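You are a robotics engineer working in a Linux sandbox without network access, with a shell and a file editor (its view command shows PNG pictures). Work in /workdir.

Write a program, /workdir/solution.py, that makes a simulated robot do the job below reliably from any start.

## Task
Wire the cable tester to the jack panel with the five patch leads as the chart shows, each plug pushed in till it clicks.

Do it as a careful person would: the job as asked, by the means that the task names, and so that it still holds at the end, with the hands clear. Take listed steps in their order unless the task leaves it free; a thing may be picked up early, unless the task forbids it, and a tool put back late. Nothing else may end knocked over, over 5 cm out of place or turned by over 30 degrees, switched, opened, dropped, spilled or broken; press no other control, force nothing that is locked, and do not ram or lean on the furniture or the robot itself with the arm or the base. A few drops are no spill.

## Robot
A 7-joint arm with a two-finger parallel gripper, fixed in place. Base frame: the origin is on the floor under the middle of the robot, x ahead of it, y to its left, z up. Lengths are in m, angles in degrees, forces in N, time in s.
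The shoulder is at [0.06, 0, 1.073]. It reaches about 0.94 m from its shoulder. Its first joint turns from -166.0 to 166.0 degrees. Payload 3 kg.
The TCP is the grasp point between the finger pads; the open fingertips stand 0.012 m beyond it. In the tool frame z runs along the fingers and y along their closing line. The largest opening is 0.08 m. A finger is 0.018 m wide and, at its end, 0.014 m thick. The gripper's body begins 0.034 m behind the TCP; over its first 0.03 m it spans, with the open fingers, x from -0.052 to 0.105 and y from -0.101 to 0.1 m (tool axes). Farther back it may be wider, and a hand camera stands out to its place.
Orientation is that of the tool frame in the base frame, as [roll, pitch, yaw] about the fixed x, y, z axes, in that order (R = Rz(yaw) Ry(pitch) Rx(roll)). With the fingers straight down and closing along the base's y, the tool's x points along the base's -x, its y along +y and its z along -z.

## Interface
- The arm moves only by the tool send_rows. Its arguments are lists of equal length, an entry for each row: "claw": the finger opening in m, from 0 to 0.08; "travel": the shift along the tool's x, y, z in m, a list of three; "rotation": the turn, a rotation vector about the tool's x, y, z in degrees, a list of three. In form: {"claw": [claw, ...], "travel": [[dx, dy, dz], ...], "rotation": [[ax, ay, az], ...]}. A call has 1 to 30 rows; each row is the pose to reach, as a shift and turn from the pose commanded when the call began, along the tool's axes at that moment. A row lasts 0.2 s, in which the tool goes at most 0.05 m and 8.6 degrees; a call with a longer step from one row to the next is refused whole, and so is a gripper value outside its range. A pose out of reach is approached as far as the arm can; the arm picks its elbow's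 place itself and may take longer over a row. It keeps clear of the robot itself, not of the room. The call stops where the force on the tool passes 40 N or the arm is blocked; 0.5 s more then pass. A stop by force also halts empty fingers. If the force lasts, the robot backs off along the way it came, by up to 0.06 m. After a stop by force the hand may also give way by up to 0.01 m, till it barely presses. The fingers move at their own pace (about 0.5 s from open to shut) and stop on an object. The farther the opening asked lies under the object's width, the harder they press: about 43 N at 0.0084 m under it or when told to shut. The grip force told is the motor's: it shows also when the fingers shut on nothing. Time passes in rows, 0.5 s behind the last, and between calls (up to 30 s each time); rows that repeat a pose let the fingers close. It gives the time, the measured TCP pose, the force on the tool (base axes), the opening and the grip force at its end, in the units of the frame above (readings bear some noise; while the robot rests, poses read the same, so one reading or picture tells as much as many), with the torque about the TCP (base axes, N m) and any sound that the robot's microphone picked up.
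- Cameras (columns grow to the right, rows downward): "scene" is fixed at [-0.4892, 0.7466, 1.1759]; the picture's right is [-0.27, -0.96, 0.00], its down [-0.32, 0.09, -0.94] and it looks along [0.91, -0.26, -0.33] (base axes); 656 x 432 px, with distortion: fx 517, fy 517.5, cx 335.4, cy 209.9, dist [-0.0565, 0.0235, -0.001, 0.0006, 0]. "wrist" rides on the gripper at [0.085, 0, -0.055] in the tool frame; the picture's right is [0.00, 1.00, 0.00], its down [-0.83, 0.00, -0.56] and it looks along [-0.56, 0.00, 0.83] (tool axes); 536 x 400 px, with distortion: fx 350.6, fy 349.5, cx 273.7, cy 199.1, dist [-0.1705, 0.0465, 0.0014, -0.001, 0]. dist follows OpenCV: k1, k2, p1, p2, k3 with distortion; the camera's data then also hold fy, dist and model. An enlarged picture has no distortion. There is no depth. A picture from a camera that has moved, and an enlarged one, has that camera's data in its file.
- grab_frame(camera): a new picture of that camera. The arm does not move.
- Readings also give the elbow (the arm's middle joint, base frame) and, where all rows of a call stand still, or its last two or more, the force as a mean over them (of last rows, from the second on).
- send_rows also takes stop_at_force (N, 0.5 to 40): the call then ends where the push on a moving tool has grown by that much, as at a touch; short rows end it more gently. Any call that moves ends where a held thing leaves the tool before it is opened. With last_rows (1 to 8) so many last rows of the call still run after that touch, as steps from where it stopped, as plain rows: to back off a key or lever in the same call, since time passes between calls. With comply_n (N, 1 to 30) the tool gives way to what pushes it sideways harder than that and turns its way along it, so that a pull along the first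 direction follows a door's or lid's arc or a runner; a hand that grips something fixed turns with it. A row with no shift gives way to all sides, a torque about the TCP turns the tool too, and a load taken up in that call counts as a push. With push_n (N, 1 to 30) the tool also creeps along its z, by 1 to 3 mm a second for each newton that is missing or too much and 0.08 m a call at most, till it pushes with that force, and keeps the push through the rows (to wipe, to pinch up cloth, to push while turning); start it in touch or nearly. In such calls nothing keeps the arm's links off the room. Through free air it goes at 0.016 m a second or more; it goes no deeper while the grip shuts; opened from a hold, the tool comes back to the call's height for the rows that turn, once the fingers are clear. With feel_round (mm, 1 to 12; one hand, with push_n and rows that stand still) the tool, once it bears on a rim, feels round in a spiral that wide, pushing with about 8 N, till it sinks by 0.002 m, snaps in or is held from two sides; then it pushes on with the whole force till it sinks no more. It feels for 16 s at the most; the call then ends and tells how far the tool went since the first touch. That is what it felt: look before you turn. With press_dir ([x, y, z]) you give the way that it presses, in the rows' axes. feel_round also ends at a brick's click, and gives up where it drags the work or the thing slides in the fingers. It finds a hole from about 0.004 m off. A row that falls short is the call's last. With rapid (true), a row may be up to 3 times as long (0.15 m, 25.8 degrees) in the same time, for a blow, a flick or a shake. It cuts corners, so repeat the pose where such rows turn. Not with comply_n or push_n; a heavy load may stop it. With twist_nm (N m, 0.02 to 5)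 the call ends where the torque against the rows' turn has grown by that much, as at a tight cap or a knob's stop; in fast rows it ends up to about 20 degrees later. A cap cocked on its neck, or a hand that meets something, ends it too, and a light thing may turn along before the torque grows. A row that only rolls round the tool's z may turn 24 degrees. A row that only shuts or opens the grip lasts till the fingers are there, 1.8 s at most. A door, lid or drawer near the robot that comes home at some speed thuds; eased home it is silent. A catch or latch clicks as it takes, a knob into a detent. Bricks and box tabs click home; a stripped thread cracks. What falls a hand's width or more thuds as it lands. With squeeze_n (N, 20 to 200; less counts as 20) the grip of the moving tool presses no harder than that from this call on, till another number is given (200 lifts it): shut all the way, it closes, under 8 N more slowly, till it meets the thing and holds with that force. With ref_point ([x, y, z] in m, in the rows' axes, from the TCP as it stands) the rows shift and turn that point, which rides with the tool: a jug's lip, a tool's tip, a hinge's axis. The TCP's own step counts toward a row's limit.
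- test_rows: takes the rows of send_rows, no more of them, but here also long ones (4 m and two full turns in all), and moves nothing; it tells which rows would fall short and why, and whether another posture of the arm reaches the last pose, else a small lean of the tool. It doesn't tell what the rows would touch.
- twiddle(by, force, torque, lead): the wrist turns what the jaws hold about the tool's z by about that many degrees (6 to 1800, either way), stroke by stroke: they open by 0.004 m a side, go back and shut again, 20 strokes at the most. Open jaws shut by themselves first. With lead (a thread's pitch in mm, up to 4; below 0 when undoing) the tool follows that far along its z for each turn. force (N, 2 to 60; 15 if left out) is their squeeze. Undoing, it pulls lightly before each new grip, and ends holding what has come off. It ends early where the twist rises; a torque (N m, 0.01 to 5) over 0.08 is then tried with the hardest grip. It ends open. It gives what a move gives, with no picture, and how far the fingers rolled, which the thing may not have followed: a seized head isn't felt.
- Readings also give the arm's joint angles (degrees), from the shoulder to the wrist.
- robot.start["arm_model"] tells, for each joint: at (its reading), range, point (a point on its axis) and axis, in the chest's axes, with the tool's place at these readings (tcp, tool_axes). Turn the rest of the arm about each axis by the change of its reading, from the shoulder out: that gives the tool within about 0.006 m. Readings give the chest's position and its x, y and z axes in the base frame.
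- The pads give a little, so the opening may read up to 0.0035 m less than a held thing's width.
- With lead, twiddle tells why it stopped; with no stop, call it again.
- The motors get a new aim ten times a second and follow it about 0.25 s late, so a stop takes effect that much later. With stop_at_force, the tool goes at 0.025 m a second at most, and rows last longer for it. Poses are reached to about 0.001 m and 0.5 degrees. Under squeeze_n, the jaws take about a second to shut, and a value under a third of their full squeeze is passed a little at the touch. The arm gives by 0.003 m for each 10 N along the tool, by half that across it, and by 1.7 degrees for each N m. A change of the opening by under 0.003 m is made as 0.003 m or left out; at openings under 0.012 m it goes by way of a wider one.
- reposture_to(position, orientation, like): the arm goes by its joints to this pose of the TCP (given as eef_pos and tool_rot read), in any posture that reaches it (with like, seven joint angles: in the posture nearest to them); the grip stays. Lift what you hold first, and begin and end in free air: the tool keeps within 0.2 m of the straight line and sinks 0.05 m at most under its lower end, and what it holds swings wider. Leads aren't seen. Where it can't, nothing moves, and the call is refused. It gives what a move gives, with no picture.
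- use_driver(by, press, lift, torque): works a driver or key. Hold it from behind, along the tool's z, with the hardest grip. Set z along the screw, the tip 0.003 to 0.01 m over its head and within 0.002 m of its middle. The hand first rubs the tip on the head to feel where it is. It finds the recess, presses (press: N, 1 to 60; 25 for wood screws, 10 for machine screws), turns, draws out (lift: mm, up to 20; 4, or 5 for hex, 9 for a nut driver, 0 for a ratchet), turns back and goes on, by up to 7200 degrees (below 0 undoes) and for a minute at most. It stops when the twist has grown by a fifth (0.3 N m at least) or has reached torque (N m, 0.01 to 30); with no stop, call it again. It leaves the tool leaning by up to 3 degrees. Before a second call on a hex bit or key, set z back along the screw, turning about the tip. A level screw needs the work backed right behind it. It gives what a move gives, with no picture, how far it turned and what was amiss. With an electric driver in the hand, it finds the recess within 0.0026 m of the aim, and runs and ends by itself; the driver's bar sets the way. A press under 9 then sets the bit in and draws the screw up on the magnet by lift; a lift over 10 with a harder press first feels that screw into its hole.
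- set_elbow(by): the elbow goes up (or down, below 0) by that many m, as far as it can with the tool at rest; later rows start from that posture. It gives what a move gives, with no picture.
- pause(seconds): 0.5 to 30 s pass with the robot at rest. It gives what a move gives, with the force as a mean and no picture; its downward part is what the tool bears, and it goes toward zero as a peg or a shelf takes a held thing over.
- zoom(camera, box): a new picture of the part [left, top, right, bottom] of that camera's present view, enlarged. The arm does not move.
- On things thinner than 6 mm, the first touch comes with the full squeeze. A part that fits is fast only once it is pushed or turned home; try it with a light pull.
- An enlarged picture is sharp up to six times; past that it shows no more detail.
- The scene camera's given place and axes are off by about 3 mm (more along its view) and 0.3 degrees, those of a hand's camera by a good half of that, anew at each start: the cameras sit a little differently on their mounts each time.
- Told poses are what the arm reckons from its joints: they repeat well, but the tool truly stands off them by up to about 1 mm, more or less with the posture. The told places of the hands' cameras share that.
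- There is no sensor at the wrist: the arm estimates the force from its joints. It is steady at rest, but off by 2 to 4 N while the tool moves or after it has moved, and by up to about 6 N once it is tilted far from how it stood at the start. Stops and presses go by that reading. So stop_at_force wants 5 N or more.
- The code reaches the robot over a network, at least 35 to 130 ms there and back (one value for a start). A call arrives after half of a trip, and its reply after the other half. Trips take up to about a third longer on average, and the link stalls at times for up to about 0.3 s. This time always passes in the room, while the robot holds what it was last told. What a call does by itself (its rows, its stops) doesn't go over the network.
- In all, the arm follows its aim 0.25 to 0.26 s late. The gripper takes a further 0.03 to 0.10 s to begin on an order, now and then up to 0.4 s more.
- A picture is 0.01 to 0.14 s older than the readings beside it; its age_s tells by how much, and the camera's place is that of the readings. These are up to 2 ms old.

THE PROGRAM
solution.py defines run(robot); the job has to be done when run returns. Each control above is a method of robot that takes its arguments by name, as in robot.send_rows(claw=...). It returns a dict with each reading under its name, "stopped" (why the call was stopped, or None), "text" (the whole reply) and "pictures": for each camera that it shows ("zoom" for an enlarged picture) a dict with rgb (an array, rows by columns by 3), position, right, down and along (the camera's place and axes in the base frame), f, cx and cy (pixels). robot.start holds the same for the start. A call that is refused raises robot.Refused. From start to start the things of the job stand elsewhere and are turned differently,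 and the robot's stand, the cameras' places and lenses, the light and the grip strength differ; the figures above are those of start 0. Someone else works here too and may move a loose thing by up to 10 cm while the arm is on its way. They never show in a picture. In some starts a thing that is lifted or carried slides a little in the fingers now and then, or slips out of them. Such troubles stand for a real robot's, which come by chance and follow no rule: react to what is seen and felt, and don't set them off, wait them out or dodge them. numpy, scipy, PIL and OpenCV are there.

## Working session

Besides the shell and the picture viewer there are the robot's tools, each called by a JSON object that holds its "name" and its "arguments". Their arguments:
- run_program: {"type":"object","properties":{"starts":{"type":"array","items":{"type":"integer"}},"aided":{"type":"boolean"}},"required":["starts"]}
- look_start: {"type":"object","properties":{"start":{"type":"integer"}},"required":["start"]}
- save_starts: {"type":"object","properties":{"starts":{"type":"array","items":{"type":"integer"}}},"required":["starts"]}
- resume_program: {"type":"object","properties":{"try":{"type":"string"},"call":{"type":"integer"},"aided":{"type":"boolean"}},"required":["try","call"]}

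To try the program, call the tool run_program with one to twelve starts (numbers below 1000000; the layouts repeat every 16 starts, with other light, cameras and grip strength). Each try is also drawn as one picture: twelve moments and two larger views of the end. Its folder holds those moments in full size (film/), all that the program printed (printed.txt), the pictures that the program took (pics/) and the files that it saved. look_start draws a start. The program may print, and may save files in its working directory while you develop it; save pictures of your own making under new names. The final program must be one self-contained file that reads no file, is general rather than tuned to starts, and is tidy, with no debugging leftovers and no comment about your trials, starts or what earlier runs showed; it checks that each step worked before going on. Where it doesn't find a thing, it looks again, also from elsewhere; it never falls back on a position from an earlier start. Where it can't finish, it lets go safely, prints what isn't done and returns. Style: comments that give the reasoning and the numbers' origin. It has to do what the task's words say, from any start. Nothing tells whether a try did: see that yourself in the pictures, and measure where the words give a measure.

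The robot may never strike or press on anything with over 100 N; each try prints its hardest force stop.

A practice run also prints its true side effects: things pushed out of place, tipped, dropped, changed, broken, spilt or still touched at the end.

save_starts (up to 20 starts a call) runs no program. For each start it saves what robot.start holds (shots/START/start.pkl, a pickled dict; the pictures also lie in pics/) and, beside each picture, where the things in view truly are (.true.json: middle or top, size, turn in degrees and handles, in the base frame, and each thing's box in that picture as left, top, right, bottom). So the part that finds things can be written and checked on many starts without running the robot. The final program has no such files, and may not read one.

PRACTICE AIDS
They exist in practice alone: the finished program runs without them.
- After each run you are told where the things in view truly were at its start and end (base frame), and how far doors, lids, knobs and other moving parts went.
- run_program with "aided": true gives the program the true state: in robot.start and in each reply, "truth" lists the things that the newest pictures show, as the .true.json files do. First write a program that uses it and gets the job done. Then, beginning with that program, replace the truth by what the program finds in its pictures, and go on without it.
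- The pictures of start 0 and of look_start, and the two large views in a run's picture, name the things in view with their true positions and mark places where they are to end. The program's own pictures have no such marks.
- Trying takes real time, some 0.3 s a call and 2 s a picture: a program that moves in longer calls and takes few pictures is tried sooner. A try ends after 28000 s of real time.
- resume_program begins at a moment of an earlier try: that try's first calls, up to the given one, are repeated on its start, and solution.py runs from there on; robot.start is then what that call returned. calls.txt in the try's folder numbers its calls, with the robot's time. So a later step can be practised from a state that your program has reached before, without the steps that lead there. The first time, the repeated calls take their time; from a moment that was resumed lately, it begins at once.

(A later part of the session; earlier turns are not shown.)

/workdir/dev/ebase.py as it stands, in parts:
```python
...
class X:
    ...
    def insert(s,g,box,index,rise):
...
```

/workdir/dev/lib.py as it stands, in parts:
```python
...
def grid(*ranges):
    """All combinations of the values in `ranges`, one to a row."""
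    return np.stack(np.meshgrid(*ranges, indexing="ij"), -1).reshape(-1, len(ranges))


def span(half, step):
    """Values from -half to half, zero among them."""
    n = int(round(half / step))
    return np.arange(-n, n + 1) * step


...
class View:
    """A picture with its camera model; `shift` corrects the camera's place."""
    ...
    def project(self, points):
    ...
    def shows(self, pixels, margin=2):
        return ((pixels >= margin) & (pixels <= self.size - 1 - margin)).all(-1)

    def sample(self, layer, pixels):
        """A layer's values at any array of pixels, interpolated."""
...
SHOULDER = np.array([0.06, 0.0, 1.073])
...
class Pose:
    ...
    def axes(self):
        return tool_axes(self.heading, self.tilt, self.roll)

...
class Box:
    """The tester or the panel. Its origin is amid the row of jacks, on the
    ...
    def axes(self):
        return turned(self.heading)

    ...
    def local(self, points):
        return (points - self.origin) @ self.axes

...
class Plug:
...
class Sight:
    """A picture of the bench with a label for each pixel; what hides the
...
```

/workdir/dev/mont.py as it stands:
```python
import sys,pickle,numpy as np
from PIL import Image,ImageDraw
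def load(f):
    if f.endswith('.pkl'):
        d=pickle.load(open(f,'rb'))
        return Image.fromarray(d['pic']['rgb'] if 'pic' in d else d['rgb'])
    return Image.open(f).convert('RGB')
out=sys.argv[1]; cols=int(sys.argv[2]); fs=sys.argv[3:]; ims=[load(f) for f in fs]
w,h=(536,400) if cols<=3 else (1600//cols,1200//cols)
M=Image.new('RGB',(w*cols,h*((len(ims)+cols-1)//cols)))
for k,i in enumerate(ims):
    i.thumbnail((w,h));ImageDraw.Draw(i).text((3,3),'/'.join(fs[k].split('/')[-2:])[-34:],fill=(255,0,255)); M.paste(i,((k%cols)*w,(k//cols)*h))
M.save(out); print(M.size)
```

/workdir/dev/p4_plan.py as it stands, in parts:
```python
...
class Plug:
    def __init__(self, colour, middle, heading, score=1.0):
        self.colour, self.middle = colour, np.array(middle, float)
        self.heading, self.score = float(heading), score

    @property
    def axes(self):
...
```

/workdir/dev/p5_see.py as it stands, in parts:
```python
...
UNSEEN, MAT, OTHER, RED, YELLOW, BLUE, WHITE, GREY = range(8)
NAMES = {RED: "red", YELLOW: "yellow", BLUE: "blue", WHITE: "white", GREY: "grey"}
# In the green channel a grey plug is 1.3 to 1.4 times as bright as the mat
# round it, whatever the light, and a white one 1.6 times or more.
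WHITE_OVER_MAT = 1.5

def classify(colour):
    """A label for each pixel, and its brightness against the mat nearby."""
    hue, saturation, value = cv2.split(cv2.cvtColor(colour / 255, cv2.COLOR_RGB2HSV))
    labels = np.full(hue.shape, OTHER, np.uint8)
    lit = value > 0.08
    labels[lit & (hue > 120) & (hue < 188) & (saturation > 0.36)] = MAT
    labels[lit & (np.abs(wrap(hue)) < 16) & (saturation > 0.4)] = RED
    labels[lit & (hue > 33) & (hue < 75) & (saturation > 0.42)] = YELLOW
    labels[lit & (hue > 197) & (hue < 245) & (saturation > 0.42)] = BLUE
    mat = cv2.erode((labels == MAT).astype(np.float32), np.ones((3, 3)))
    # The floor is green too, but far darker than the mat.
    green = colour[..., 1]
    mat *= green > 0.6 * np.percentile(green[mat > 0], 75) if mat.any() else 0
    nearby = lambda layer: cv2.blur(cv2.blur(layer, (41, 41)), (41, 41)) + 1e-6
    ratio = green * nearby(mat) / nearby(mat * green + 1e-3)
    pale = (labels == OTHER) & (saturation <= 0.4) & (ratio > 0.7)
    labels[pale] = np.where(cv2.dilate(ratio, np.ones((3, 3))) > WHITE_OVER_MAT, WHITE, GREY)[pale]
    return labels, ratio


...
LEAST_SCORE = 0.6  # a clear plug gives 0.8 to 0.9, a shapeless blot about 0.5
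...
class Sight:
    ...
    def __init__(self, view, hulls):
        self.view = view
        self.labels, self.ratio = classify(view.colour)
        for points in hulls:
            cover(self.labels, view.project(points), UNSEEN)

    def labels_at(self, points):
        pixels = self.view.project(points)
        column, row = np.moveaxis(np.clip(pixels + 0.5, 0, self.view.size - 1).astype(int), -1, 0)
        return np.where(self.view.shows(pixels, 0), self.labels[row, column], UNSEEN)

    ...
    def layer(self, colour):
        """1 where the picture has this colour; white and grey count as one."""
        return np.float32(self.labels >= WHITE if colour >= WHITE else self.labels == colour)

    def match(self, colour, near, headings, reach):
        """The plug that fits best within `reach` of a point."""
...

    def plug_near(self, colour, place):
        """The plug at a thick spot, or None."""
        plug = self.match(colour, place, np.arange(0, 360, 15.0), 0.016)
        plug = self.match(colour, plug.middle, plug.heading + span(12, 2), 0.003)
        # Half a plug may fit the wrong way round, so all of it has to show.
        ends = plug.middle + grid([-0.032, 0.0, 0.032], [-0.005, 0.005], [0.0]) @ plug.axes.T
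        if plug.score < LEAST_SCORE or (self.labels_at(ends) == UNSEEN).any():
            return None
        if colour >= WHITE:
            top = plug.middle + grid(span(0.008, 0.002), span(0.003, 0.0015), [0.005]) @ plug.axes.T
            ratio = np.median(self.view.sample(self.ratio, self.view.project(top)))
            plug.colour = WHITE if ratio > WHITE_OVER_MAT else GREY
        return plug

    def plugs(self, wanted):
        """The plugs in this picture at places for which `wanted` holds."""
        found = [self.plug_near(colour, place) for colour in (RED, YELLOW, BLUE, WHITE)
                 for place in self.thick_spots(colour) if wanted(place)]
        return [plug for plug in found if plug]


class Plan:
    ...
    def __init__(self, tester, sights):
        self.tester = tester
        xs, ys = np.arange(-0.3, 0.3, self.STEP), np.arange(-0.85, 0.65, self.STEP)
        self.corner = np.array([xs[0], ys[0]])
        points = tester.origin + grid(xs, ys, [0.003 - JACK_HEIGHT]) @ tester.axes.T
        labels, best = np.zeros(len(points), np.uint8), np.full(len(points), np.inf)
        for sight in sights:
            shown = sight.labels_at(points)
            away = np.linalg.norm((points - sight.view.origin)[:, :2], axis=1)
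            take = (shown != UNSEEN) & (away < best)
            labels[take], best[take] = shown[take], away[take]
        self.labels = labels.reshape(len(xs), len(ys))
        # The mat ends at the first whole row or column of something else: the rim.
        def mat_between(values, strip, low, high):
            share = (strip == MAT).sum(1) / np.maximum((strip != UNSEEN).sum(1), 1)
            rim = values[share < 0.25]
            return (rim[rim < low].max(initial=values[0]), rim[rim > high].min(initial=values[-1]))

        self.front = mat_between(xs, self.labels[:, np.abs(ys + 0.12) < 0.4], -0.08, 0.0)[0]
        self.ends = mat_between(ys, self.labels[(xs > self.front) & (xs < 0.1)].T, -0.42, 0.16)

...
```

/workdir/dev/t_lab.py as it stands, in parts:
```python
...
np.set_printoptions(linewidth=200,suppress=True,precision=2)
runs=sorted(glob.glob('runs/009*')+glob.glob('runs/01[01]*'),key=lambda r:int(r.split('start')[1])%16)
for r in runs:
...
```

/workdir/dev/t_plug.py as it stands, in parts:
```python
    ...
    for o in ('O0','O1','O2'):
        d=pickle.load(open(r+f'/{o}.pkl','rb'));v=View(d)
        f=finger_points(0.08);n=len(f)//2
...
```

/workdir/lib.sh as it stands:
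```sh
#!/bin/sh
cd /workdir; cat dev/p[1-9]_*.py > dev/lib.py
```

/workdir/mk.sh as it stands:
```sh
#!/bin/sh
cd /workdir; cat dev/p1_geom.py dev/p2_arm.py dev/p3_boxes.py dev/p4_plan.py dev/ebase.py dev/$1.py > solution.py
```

View /workdir/pics/a.png

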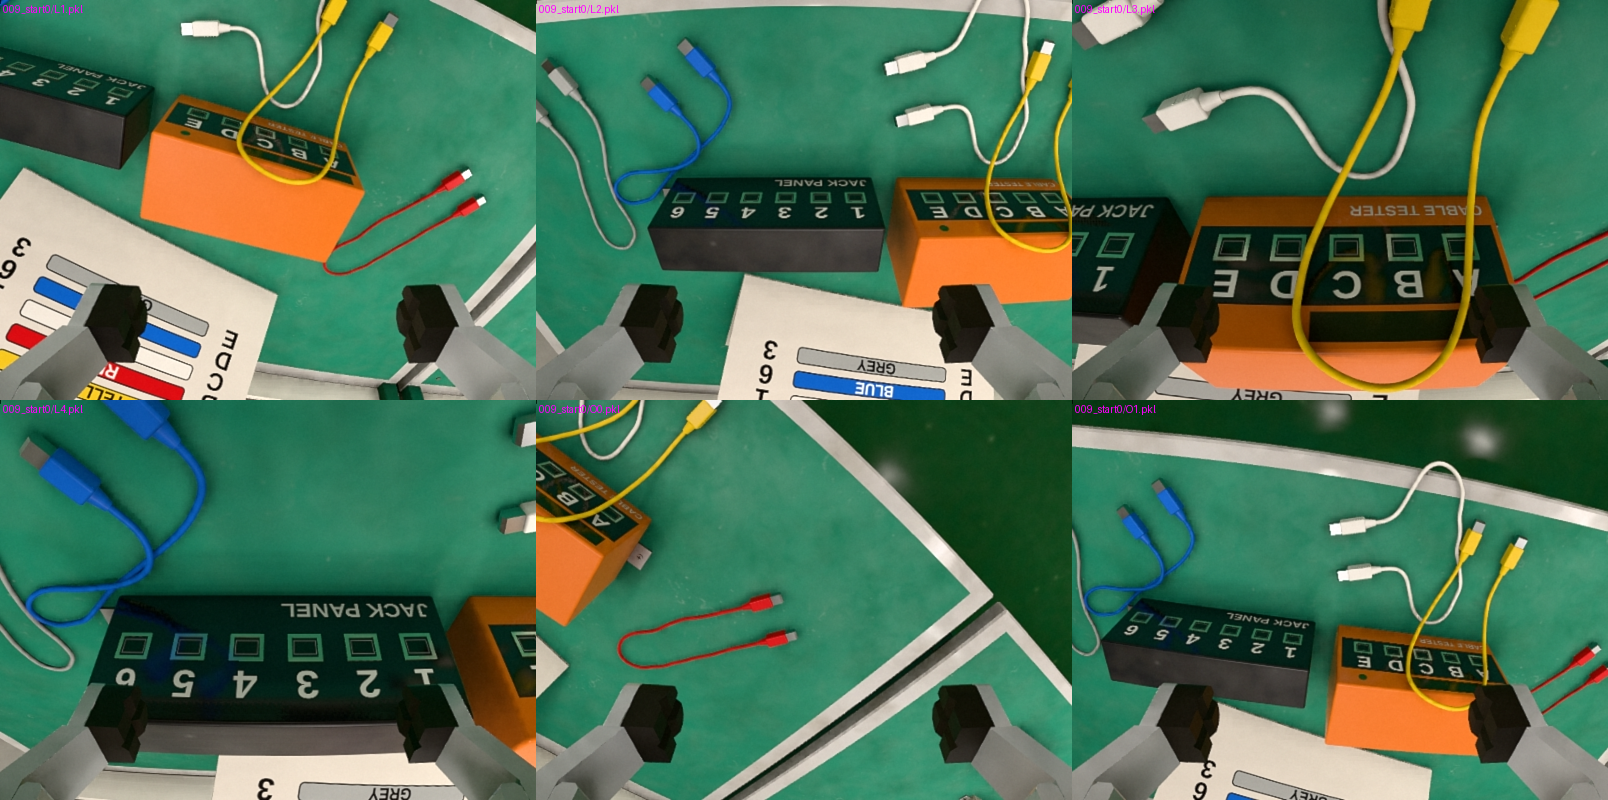

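```bash
cd /workdir; cat > dev/t_all.py <<'EOF'
import sys,pickle,glob,time;sys.path.insert(0,'dev')
from lib import *
runs=sorted(glob.glob('runs/009*')+glob.glob('runs/01[01]*'),key=lambda r:int(r.split('start')[1])%16)
tiles=[]
for r in runs:
    d=pickle.load(open(r+'/L3.pkl','rb'));T=Box('t',5,.101,.1,.062);T.origin,T.heading=d['origin'],d['heading']
    xs,ys=np.arange(0.2,-0.22,-0.0015),np.arange(0.47,-0.72,-0.0015)
    pts=T.origin+grid(xs,ys,[-0.04])@T.axes.T
    im=np.zeros((len(pts),3));best=np.full(len(pts),9.)
    for o in ('O0','O1','O2'):
        v=View(pickle.load(open(r+f'/{o}.pkl','rb')));px=v.project(pts)
        ok=v.shows(px)&~((px[:,1]>275)&(abs(px[:,0]-270)>100))
        a=np.linalg.norm((pts-v.origin)[:,:2],axis=1);t=ok&(a<best);im[t]=v.sample(v.colour,px)[t];best[t]=a[t]
    im=np.uint8(np.clip(im*150/np.percentile(im[:,1],80),0,255)).reshape(len(xs),len(ys),3)
    s=T.local(SHOULDER)
    cv2.putText(im,f"{int(r.split('start')[1])%16} sh {s[0]:.2f} {s[1]:.2f}",(5,20),0,0.6,(255,0,255),2)
    tiles.append(im)
for n in range(2):
    cv2.imwrite(f'pics/all{n}.png',np.vstack([np.hstack(tiles[k:k+2]) for k in range(8*n,8*n+8,2)])[...,::-1])
EOF
python dev/t_all.py
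```

```text
(no output)
```

View /workdir/pics/all0.png

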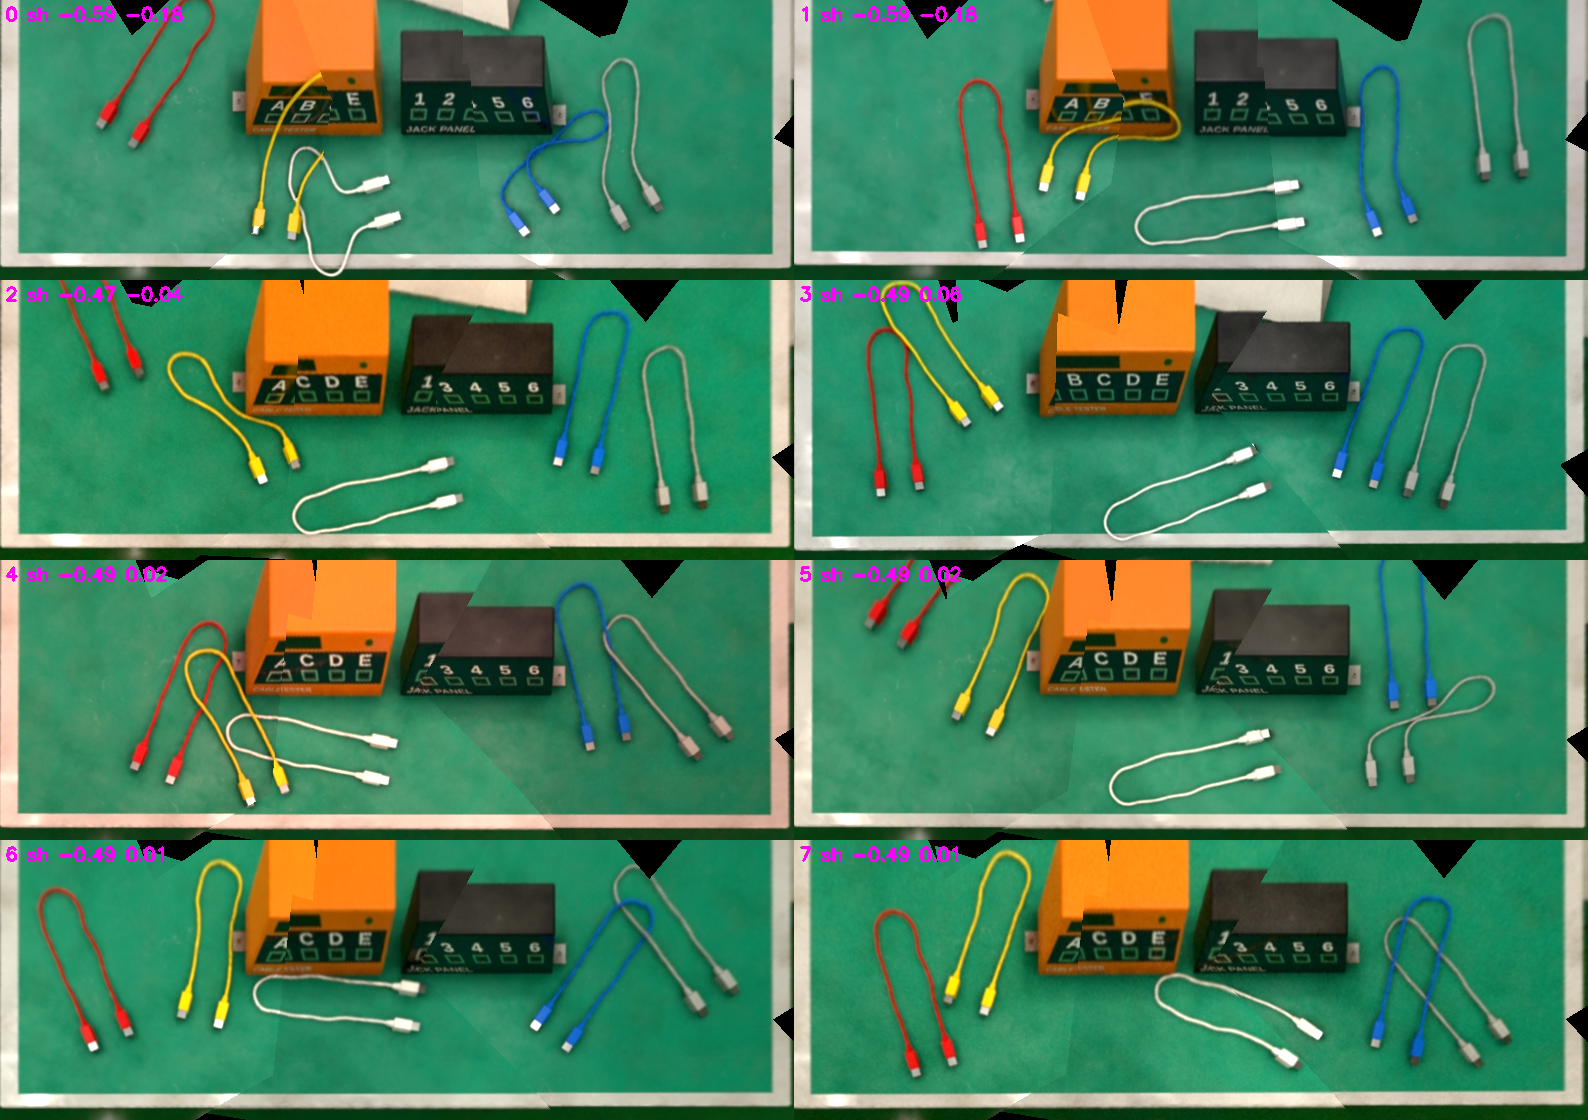

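View /workdir/pics/all1.png

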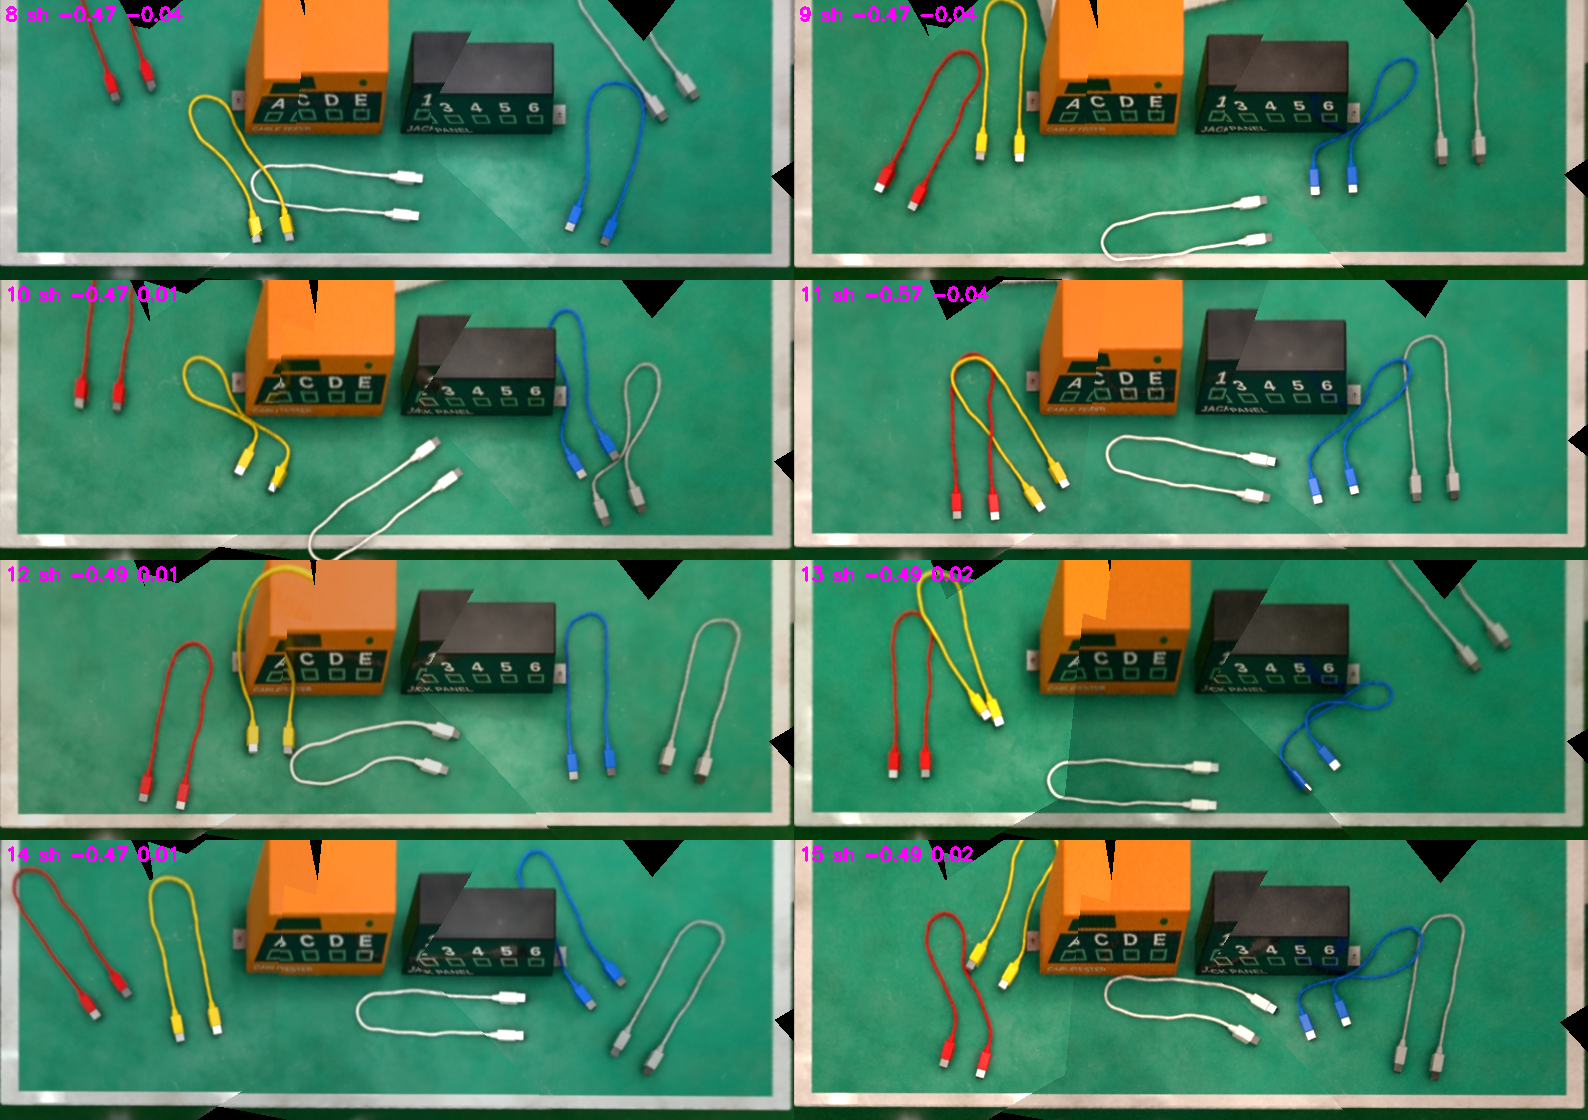

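```bash
cd /workdir; ls runs/014_start3/*.pkl | xargs -n1 basename | tr '\n' ' '; python dev/mont.py pics/a.png 3 $(ls runs/014_start3/*_pre.pkl | sed -n '1p;4p;6p;8p;10p') $(ls runs/014_start3/*grey1.pkl runs/014_start3/*red1.pkl runs/014_start3/*blue1.pkl runs/014_start3/*end.pkl); cat runs/014_start3/printed.txt
```

```text
01_white.pkl 02_hang.pkl 03_pre.pkl 04_white1.pkl 05_pre.pkl 06_yellow.pkl 07_hang.pkl 08_pre.pkl 09_yellow1.pkl 10_pre.pkl 11_blue.pkl 12_hang.pkl 13_pre.pkl 14_blue1.pkl 15_pre.pkl 16_grey.pkl 17_hang.pkl 18_pre.pkl 19_grey1.pkl 20_pre.pkl 21_red.pkl 22_hang.pkl 23_pre.pkl 24_red1.pkl 25_pre.pkl 26_end.pkl (1608, 1200)
white ['[ -62 -199  -38] h-69 t90 z[0.74, 0.753]', '[-114 -218  -38] h-69 t90 z[0.74, 0.753]']
  grip 0 30 twist -8
  hang ['[ -74 -169  453] h56 t65 z[1.22, 1.254]', '[-113 -244   55] h-113 t3 z[0.813, 0.865]'] want -0.24 [2, -16, 11, 109, 3, 86, -87]
  in hand [2.3 0.1 0.5] 90 w 0.0137
  ins True [-21.3  -0.2  12.9] [42, 25, 3, 131, 135, -2, -136]
SHORT None [-18, 12, 54, 125, 163, -33, -169]
  reposture from [-18, 12, 54, 125, 163, -33, -169]
 then ['[-116 -230  -38] h-57 t90 z[0.74, 0.753]']
  grip 0 0 twist -20
  in hand [ 0.7  0.1 -0.9] 90 w 0.0137
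  ins True [-20.5  -0.9  12.2] [-43, 44, 48, 132, -96, 12, 40]
  reposture from [-75, 47, 138, 153, -29, 73, 26]
yellow ['[ 25 179 -38] h-142 t90 z[0.74, 0.753]', '[  2 226 -38] h-143 t90 z[0.74, 0.753]']
  grip 180 0 twist 18
  hang ['[-96 170  62] h110 t6 z[0.819, 0.872]', '[-76  83 453] h-55 t65 z[1.22, 1.254]'] want 0.15 [61, -27, -10, 119, -5, 88, -117]
  in hand [ 0.5  0.  -0.9] 90 w 0.0137
  ins True [-21.1   0.4  13. ] [-14, 30, 24, 141, -12, -8, -205]
  reposture from [-105, 42, 146, 154, -23, 70, 20]
 then ['[-103  105  -38] h63 t90 z[0.74, 0.753]']
  grip 0 0 twist 57
  in hand [0.1 0.2 0.5] 91 w 0.0137
  ins True [-20.1   0.3  12.5] [112, 38, -52, 140, 113, 20, -83]
  reposture from [93, 22, -101, 124, 22, 67, -17]
blue ['[ -87 -403  -38] h165 t90 z[0.74, 0.753]', '[ -72 -349  -38] h165 t90 z[0.74, 0.753]']
  grip 0 -60 twist 154
  hang ['[ -70 -294  448] h68 t66 z[1.215, 1.248]', '[ -84 -382   54] h-98 t7 z[0.811, 0.864]'] want -0.376 [-7, -1, 9, 94, 0, 87, -98]
  in hand [16.1  2.8  1.5] 91 w 0.0137
  ins True [-34.1  -0.7  12.2] [36, 23, 2, 134, 135, 3, -141]
 then ['[ -78 -338  -38] h-59 t90 z[0.74, 0.753]']
  grip 0 15 twist 0
  in hand [1.5 1.9 1.1] 90 w 0.0137
  ins True [-19.3  -0.8  13. ] [-43, 46, 40, 120, -42, 12, -20]
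  reposture from [-69, 7, 65, 118, -7, 65, 5]
grey ['[-116 -507  -38] h158 t90 z[0.74, 0.753]', '[-102 -454  -38] h155 t90 z[0.74, 0.753]']
  grip 180 0 twist 34
  carry stop None [-46, 75, 129, 70, -87, 131, -208]
  hang ['[ -80 -402  454] h14 t65 z[1.221, 1.254]', '[-157 -434   58] h-154 t4 z[0.816, 0.868]'] want -0.452 [-46, 75, 129, 70, -87, 131, -208]
  carry stop None [-46, 76, 130, 70, -88, 132, -209]
  in hand [ 1.7 -2.9  0.5] 90 w 0.0137
  ins True [-19.9  -0.1  12.2] [-62, 80, 71, 141, -115, 52, -139]
  reposture from [-97, 52, 115, 137, -44, 80, 37]
 then ['[-139 -347  -38] h-68 t90 z[0.74, 0.753]']
  grip 0 0 twist -19
  in hand [1.6 1.4 0.1] 90 w 0.0137
  ins True [-20.3  -0.6  12.3] [-31, 37, 32, 132, -53, 0, 2]
  reposture from [-74, 40, 145, 152, -22, 69, 20]
red ['[-90 286 -38] h-170 t90 z[0.74, 0.753]', '[-100  340  -38] h-175 t90 z[0.74, 0.753]']
  grip 0 0 twist 149
  hang ['[-117  360   57] h115 t3 z[0.815, 0.867]', '[-77 289 455] h-53 t65 z[1.222, 1.255]'] want 0.356 [72, -16, 1, 110, 0, 86, 84]
  in hand [-1.6  0.1  0.5] 90 w 0.0137
  ins True [-18.7  -0.1  12.4] [67, 29, -35, 148, -49, -25, 44]
  reposture from [24, -44, 40, 152, 26, 71, -23]
 then ['[-112  322  -38] h66 t90 z[0.74, 0.753]']
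  grip 0 0 twist 31
  in hand [1.8 0.6 0.1] 90 w 0.0137
  ins True [-19.4  -0.2  12. ] [50, 42, -43, 120, 89, 37, -104]
```

View /workdir/pics/a.png

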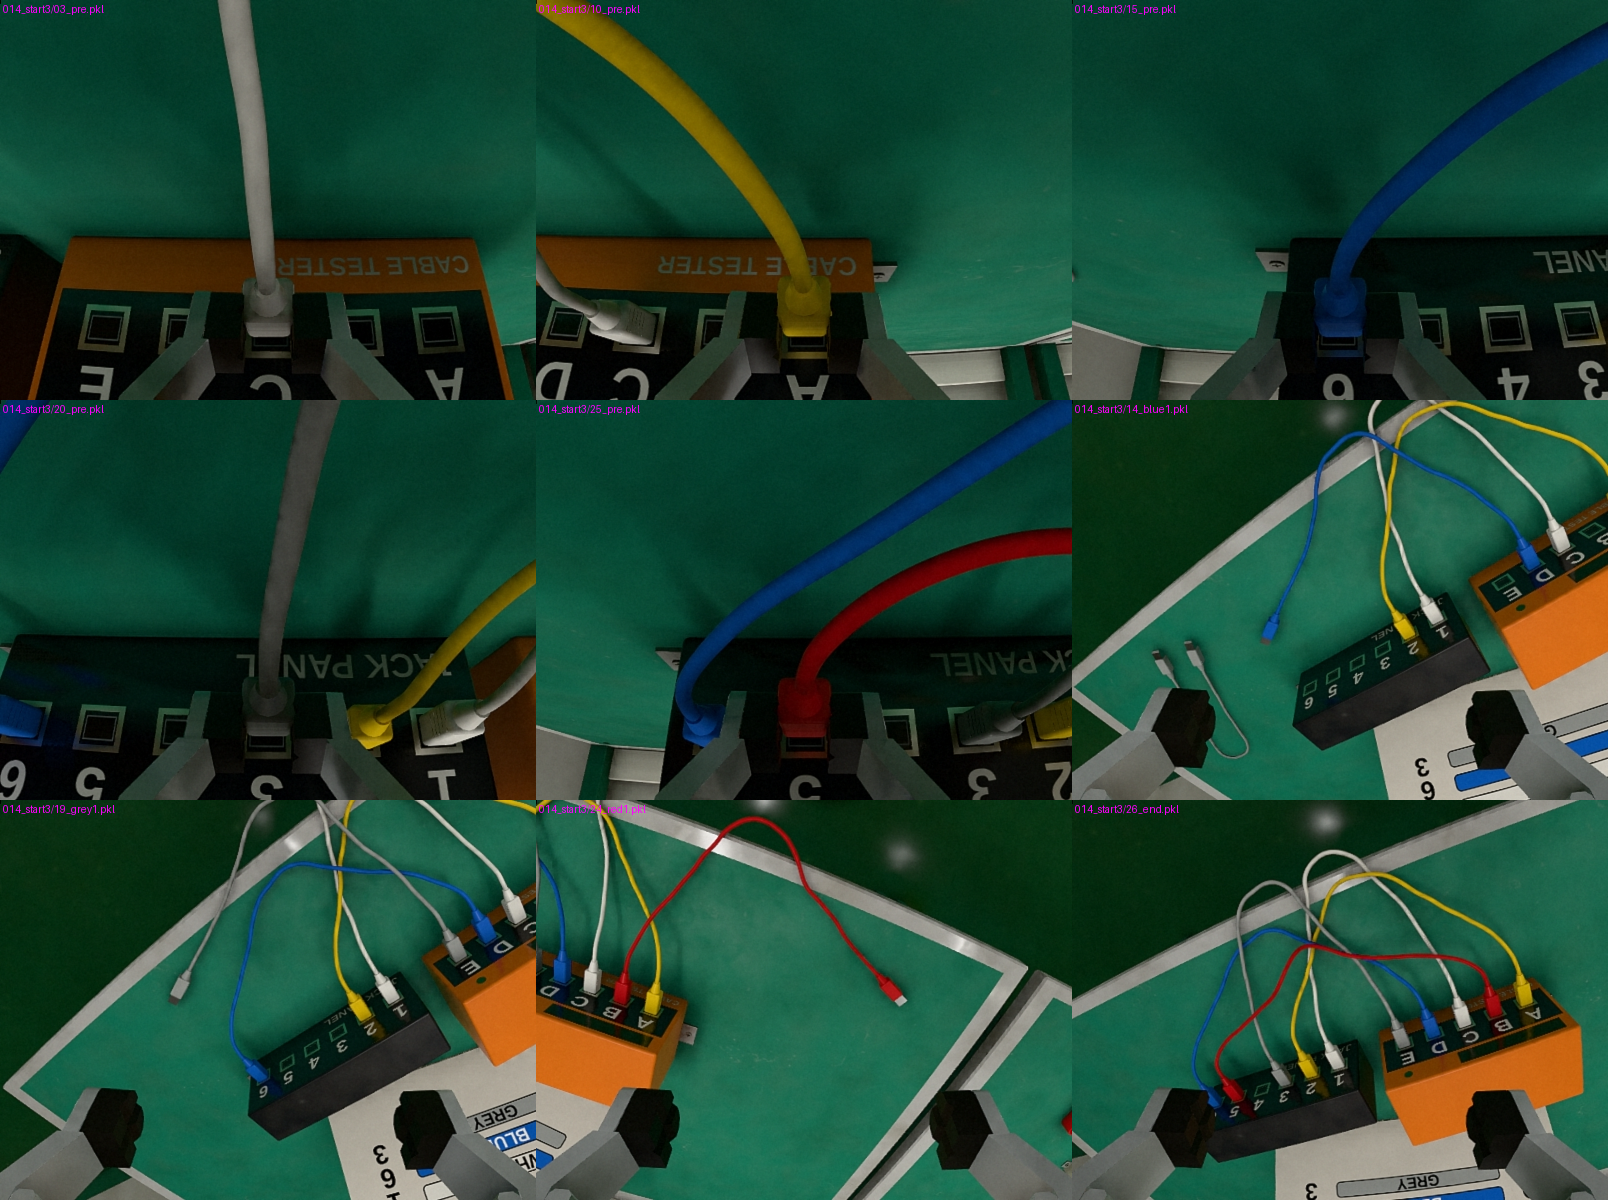

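```bash
cd /workdir
cat runs/0{09,10,11}*/printed.txt | cut -c1-200; cat > dev/t_pale.py <<'EOF'
import sys,pickle,glob,time;sys.path.insert(0,'dev')
from lib import *
np.set_printoptions(linewidth=200,suppress=True,precision=2)
runs=sorted(glob.glob('runs/009*')+glob.glob('runs/01[01]*'),key=lambda r:int(r.split('start')[1])%16)
R={'white':[],'grey':[]}
for r in runs:
    for o in ('O0','O1','O2'):
        d=pickle.load(open(r+f'/{o}.pkl','rb'));v=View(d);s=Sight(v,[])
        for t in d['truth']:
            n=t['name'].split()[0]
            if n in R and t['name'].endswith('plug'):
                p=Plug(0,t['centre'],t['yaw']+90)
                top=p.middle+grid(span(0.008,0.002),span(0.003,0.0015),[0.005])@p.axes.T
                if not v.shows(v.project(top),15).all(): continue
                a=np.median(v.sample(s.ratio,v.project(top)))
                boot=p.middle+grid([-0.016,-0.018,-0.02,-0.022],[0],[0.0])@p.axes.T
                b=np.median(v.sample(s.ratio,v.project(boot)))
                cord=p.middle+grid(np.arange(-0.045,-0.027,0.002),span(0.008,0.0005),[-0.002])@p.axes.T
                c=np.median(v.sample(s.ratio,v.project(cord)).reshape(9,-1).max(1))
                rgb=np.median(v.sample(v.colour,v.project(top)),0)
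                R[n].append((a,b,c,int(r.split('start')[1]),int(o[1]),*rgb))
for n in R:
    a=np.array(R[n]);print(n,len(a));print(np.percentile(a[:,:3],[0,5,25,50,75,95,100],axis=0).T)
    print(a[np.argsort(a[:,0]*(1 if n=='white' else -1))[:8]])
EOF
python dev/t_pale.py
```

```text
True [0.78 0.18 0.27 0.53 0.76 0.68 0.97] [0.3445 0.545  0.7836] 45.1 [-2.00e-04 -2.44e-01  1.00e-04] 0.02 face dist 0.587 lat -0.183
True [0.86 0.29 0.35 0.71 0.66 0.84 0.89] [0.5292 0.0419 0.7841] 0.16 [-0.0004 -0.244   0.    ] 0.02 face dist 0.469 lat -0.041
False [0.84 0.16 0.29 0.55 0.55 0.82 0.87] [0.3455 0.5455 0.784 ] 45.38 [-1.800e-03 -2.439e-01 -1.000e-04] 0.03 face dist 0.589 lat -0.18
True [0.87 0.23 0.26 0.55 0.63 0.89 0.87] [0.5291 0.0418 0.7836] -0.1 [ 0.0003 -0.2438 -0.0004] -0.02 face dist 0.469 lat -0.043
True [0.84 0.26 0.33 0.63 0.63 0.97 0.87] [0.4148 0.3329 0.7836] 45.17 [-6.000e-04 -2.439e-01 -2.000e-04] 0.05 face dist 0.486 lat 0.017
True [0.87 0.17 0.28 0.47 0.55 0.71 0.82] [0.4148 0.3324 0.7833] 44.88 [ 6.00e-04 -2.44e-01  1.00e-04] 0.02 face dist 0.486 lat 0.015
True [0.87 0.26 0.31 0.74 0.76 0.92 0.97] [0.451  0.2974 0.7834] 44.32 [ 0.0022 -0.2438  0.0003] 0.02 face dist 0.488 lat 0.06
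True [0.86 0.25 0.31 0.68 0.63 0.87 0.84] [0.4154 0.3328 0.7834] 44.94 [-2.000e-04 -2.441e-01 -1.000e-04] -0.15 face dist 0.487 lat 0.015
True [0.86 0.16 0.26 0.45 0.55 0.95 0.84] [0.4149 0.3334 0.7844] 44.87 [ 5.000e-04 -2.441e-01 -1.000e-04] 0.08 face dist 0.487 lat 0.014
True [0.87 0.27 0.34 0.61 0.63 0.84 0.95] [ 0.5297 -0.0077  0.7835] 0.19 [-0.0015 -0.2439 -0.0003] 0.03 face dist 0.47 lat 0.009
True [0.83 0.21 0.3  0.63 0.66 0.84 0.92] [0.4153 0.3329 0.7836] 44.8 [ 0.001  -0.2443  0.0003] 0.01 face dist 0.487 lat 0.014
True [0.84 0.19 0.3  0.61 0.61 0.95 0.92] [0.4147 0.3321 0.7833] 45.06 [ 2.000e-04 -2.434e-01 -1.000e-04] -0.08 face dist 0.486 lat 0.016
True [0.88 0.23 0.31 0.79 0.66 0.92 0.89] [0.5286 0.042  0.7834] -0.13 [ 5.000e-04 -2.437e-01 -1.000e-04] -0.01 face dist 0.469 lat -0.043
True [0.85 0.23 0.28 0.76 0.82 0.92 0.97] [0.6297 0.0411 0.7839] -0.09 [-2.00e-04 -2.44e-01 -3.00e-04] -0.04 face dist 0.57 lat -0.042
True [0.82 0.16 0.29 0.55 0.55 0.89 0.92] [ 0.5288 -0.0074  0.7838] 0.49 [-0.0015 -0.2439  0.    ] 0.04 face dist 0.469 lat 0.011
True [0.86 0.27 0.32 0.71 0.71 0.92 0.89] [0.4157 0.333  0.7841] 45.1 [-6.000e-04 -2.443e-01 -2.000e-04] 0.04 face dist 0.487 lat 0.017
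white 39
[[1.66 1.88 1.97 2.02 2.12 2.23 2.29]
 [1.67 1.8  1.87 1.95 2.   2.09 2.26]
 [1.61 1.73 1.78 1.83 1.86 1.97 2.16]]
[[  1.66   1.67   1.61  12.     1.   254.72 254.71 252.6 ]
 [  1.75   1.82   1.77  12.     1.   254.72 254.71 254.44]
 [  1.89   1.85   1.81   0.     1.   246.14 235.43 221.27]
 [  1.89   1.88   1.77   5.     1.   234.61 224.16 202.36]
 [  1.9    1.82   1.73  30.     2.   254.65 254.76 254.34]
 [  1.91   1.89   1.83   0.     1.   247.31 237.67 223.98]
 [  1.91   1.84   1.72  30.     1.   250.77 253.86 247.15]
 [  1.92   1.83   1.74   1.     2.   241.58 233.77 223.66]]
grey 34
[[1.37 1.4  1.44 1.45 1.48 1.5  1.53]
 [1.11 1.26 1.33 1.36 1.41 1.45 1.53]
 [1.12 1.18 1.26 1.3  1.33 1.38 1.38]]
[[  1.53   1.44   1.38   5.     2.   154.8  150.8  137.28]
 [  1.5    1.41   1.23  18.     2.   126.72 118.53 106.2 ]
 [  1.49   1.36   1.28   1.     2.   153.   151.03 146.37]
 [  1.48   1.32   1.33   3.     2.   115.28 117.5  111.11]
 [  1.48   1.39   1.31   0.     2.   169.61 165.98 157.38]
 [  1.48   1.42   1.34  20.     2.   167.57 138.43 123.83]
 [  1.48   1.37   1.33  27.     2.   167.3  155.02 145.86]
 [  1.48   1.44   1.38   8.     2.   153.63 153.7  152.85]]
```

```bash
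cd /workdir; python - <<'EOF'
s=open('dev/p5_see.py').read()
s=s.replace('''# In the green channel a grey plug is 1.3 to 1.4 times as bright as the mat
# round it, whatever the light, and a white one 1.6 times or more.
WHITE_OVER_MAT = 1.5''','''# In the green channel a grey plug is 1.35 to 1.55 times as bright as the mat
# round it, whatever the light, and a white one about twice.
WHITE_OVER_MAT = 1.65''')
s=s.replace('''    pale = (labels == OTHER)''','''    ratio[green > 245] = 2.0  # only white outshines the camera's range
    pale = (labels == OTHER)''')
s=s.replace('''        self.labels, self.ratio = classify(view.colour)
''','''        self.labels, self.ratio = classify(view.colour)
''')
a=s.index('    def plug_near');b=s.index('    def plugs(self')
s=s[:a]+'''    def cord_behind(self, plug):
        """How much of the first 2 cm of cord shows behind a plug, from 0 to 1."""
        fan = grid(np.arange(-0.03, -0.051, -0.004), span(0.4, 0.025), [0.0])
        fan[:, 1] *= fan[:, 0] + 0.015
        shown = self.view.sample(self.layer(plug.colour),
                                 self.view.project(plug.middle + fan @ plug.axes.T))
        return shown.reshape(6, -1).max(1).mean()

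    def plug_near(self, colour, place):
        """The plug at a thick spot, or None."""
        rough = self.match(colour, place, np.arange(0, 360, 15.0), 0.016)
        # A pale plug's nose looks much like its boot; the cord tells them apart.
        plug = max((self.match(colour, rough.middle, rough.heading + turn + span(12, 2), 0.005)
                    for turn in (0, 180)), key=lambda p: p.score + 0.2 * self.cord_behind(p))
        # Half a plug may fit the wrong way round, so all of it has to show.
        ends = plug.middle + grid([-0.032, 0.0, 0.032], [-0.005, 0.005], [0.0]) @ plug.axes.T
        if plug.score < LEAST_SCORE or (self.labels_at(ends) == UNSEEN).any():
            return None
        top = plug.middle + grid(span(0.008, 0.002), span(0.003, 0.0015), [0.005]) @ plug.axes.T
        plug.shine = float(np.median(self.view.sample(self.ratio, self.view.project(top))))
        if colour >= WHITE:
            plug.colour = WHITE if plug.shine > WHITE_OVER_MAT else GREY
        return plug

'''+s[b:]
s=s.replace('''        # The mat ends at the first whole row or column of something else: the rim.
        def mat_between(values, strip, low, high):
            share = (strip == MAT).sum(1) / np.maximum((strip != UNSEEN).sum(1), 1)
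            rim = values[share < 0.25]
''','''
        def mat_between(values, strip, low, high):
            # The mat ends at the rim: 1 cm, so more than a cord, with hardly any of it.
            share = (strip == MAT).sum(1) / np.maximum((strip != UNSEEN).sum(1), 1)
            rim = values[ndimage.binary_opening(share < 0.2, np.ones(5))]
''')
open('dev/p5_see.py','w').write(s)
s=open('dev/p4_plan.py').read()
s=s.replace('''        self.heading, self.score = float(heading), score
''','''        self.heading, self.score = float(heading), score
        self.shine = 0.0  # its brightness against the mat
''')
open('dev/p4_plan.py','w').write(s)
EOF
./lib.sh; python dev/t_plug.py
```

```text
red 32 mean [-1.602  0.596 -0.719  0.885] sd [1.436 0.803 1.28  0.035] max [5.296 2.216 3.   ] min score [0.826 0.826 0.834 0.839]
yellow 32 mean [-0.899  0.757 -0.438  0.891] sd [1.131 1.271 1.171 0.033] max [3.086 3.499 3.   ] min score [0.745 0.822 0.848 0.878]
blue 32 mean [-0.436  0.114  0.656  0.901] sd [1.113 0.9   1.314 0.017] max [3.604 2.547 5.   ] min score [0.865 0.867 0.872 0.874]
white 32 mean [-0.483 -0.564  0.781  0.846] sd [1.428 0.955 1.023 0.045] max [3.956 2.286 3.   ] min score [0.717 0.726 0.76  0.799]
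grey 32 mean [-0.455  0.221  1.156  0.896] sd [1.157 0.873 0.972 0.033] max [2.859 2.119 4.   ] min score [0.787 0.815 0.827 0.832]
138.9098093509674
```

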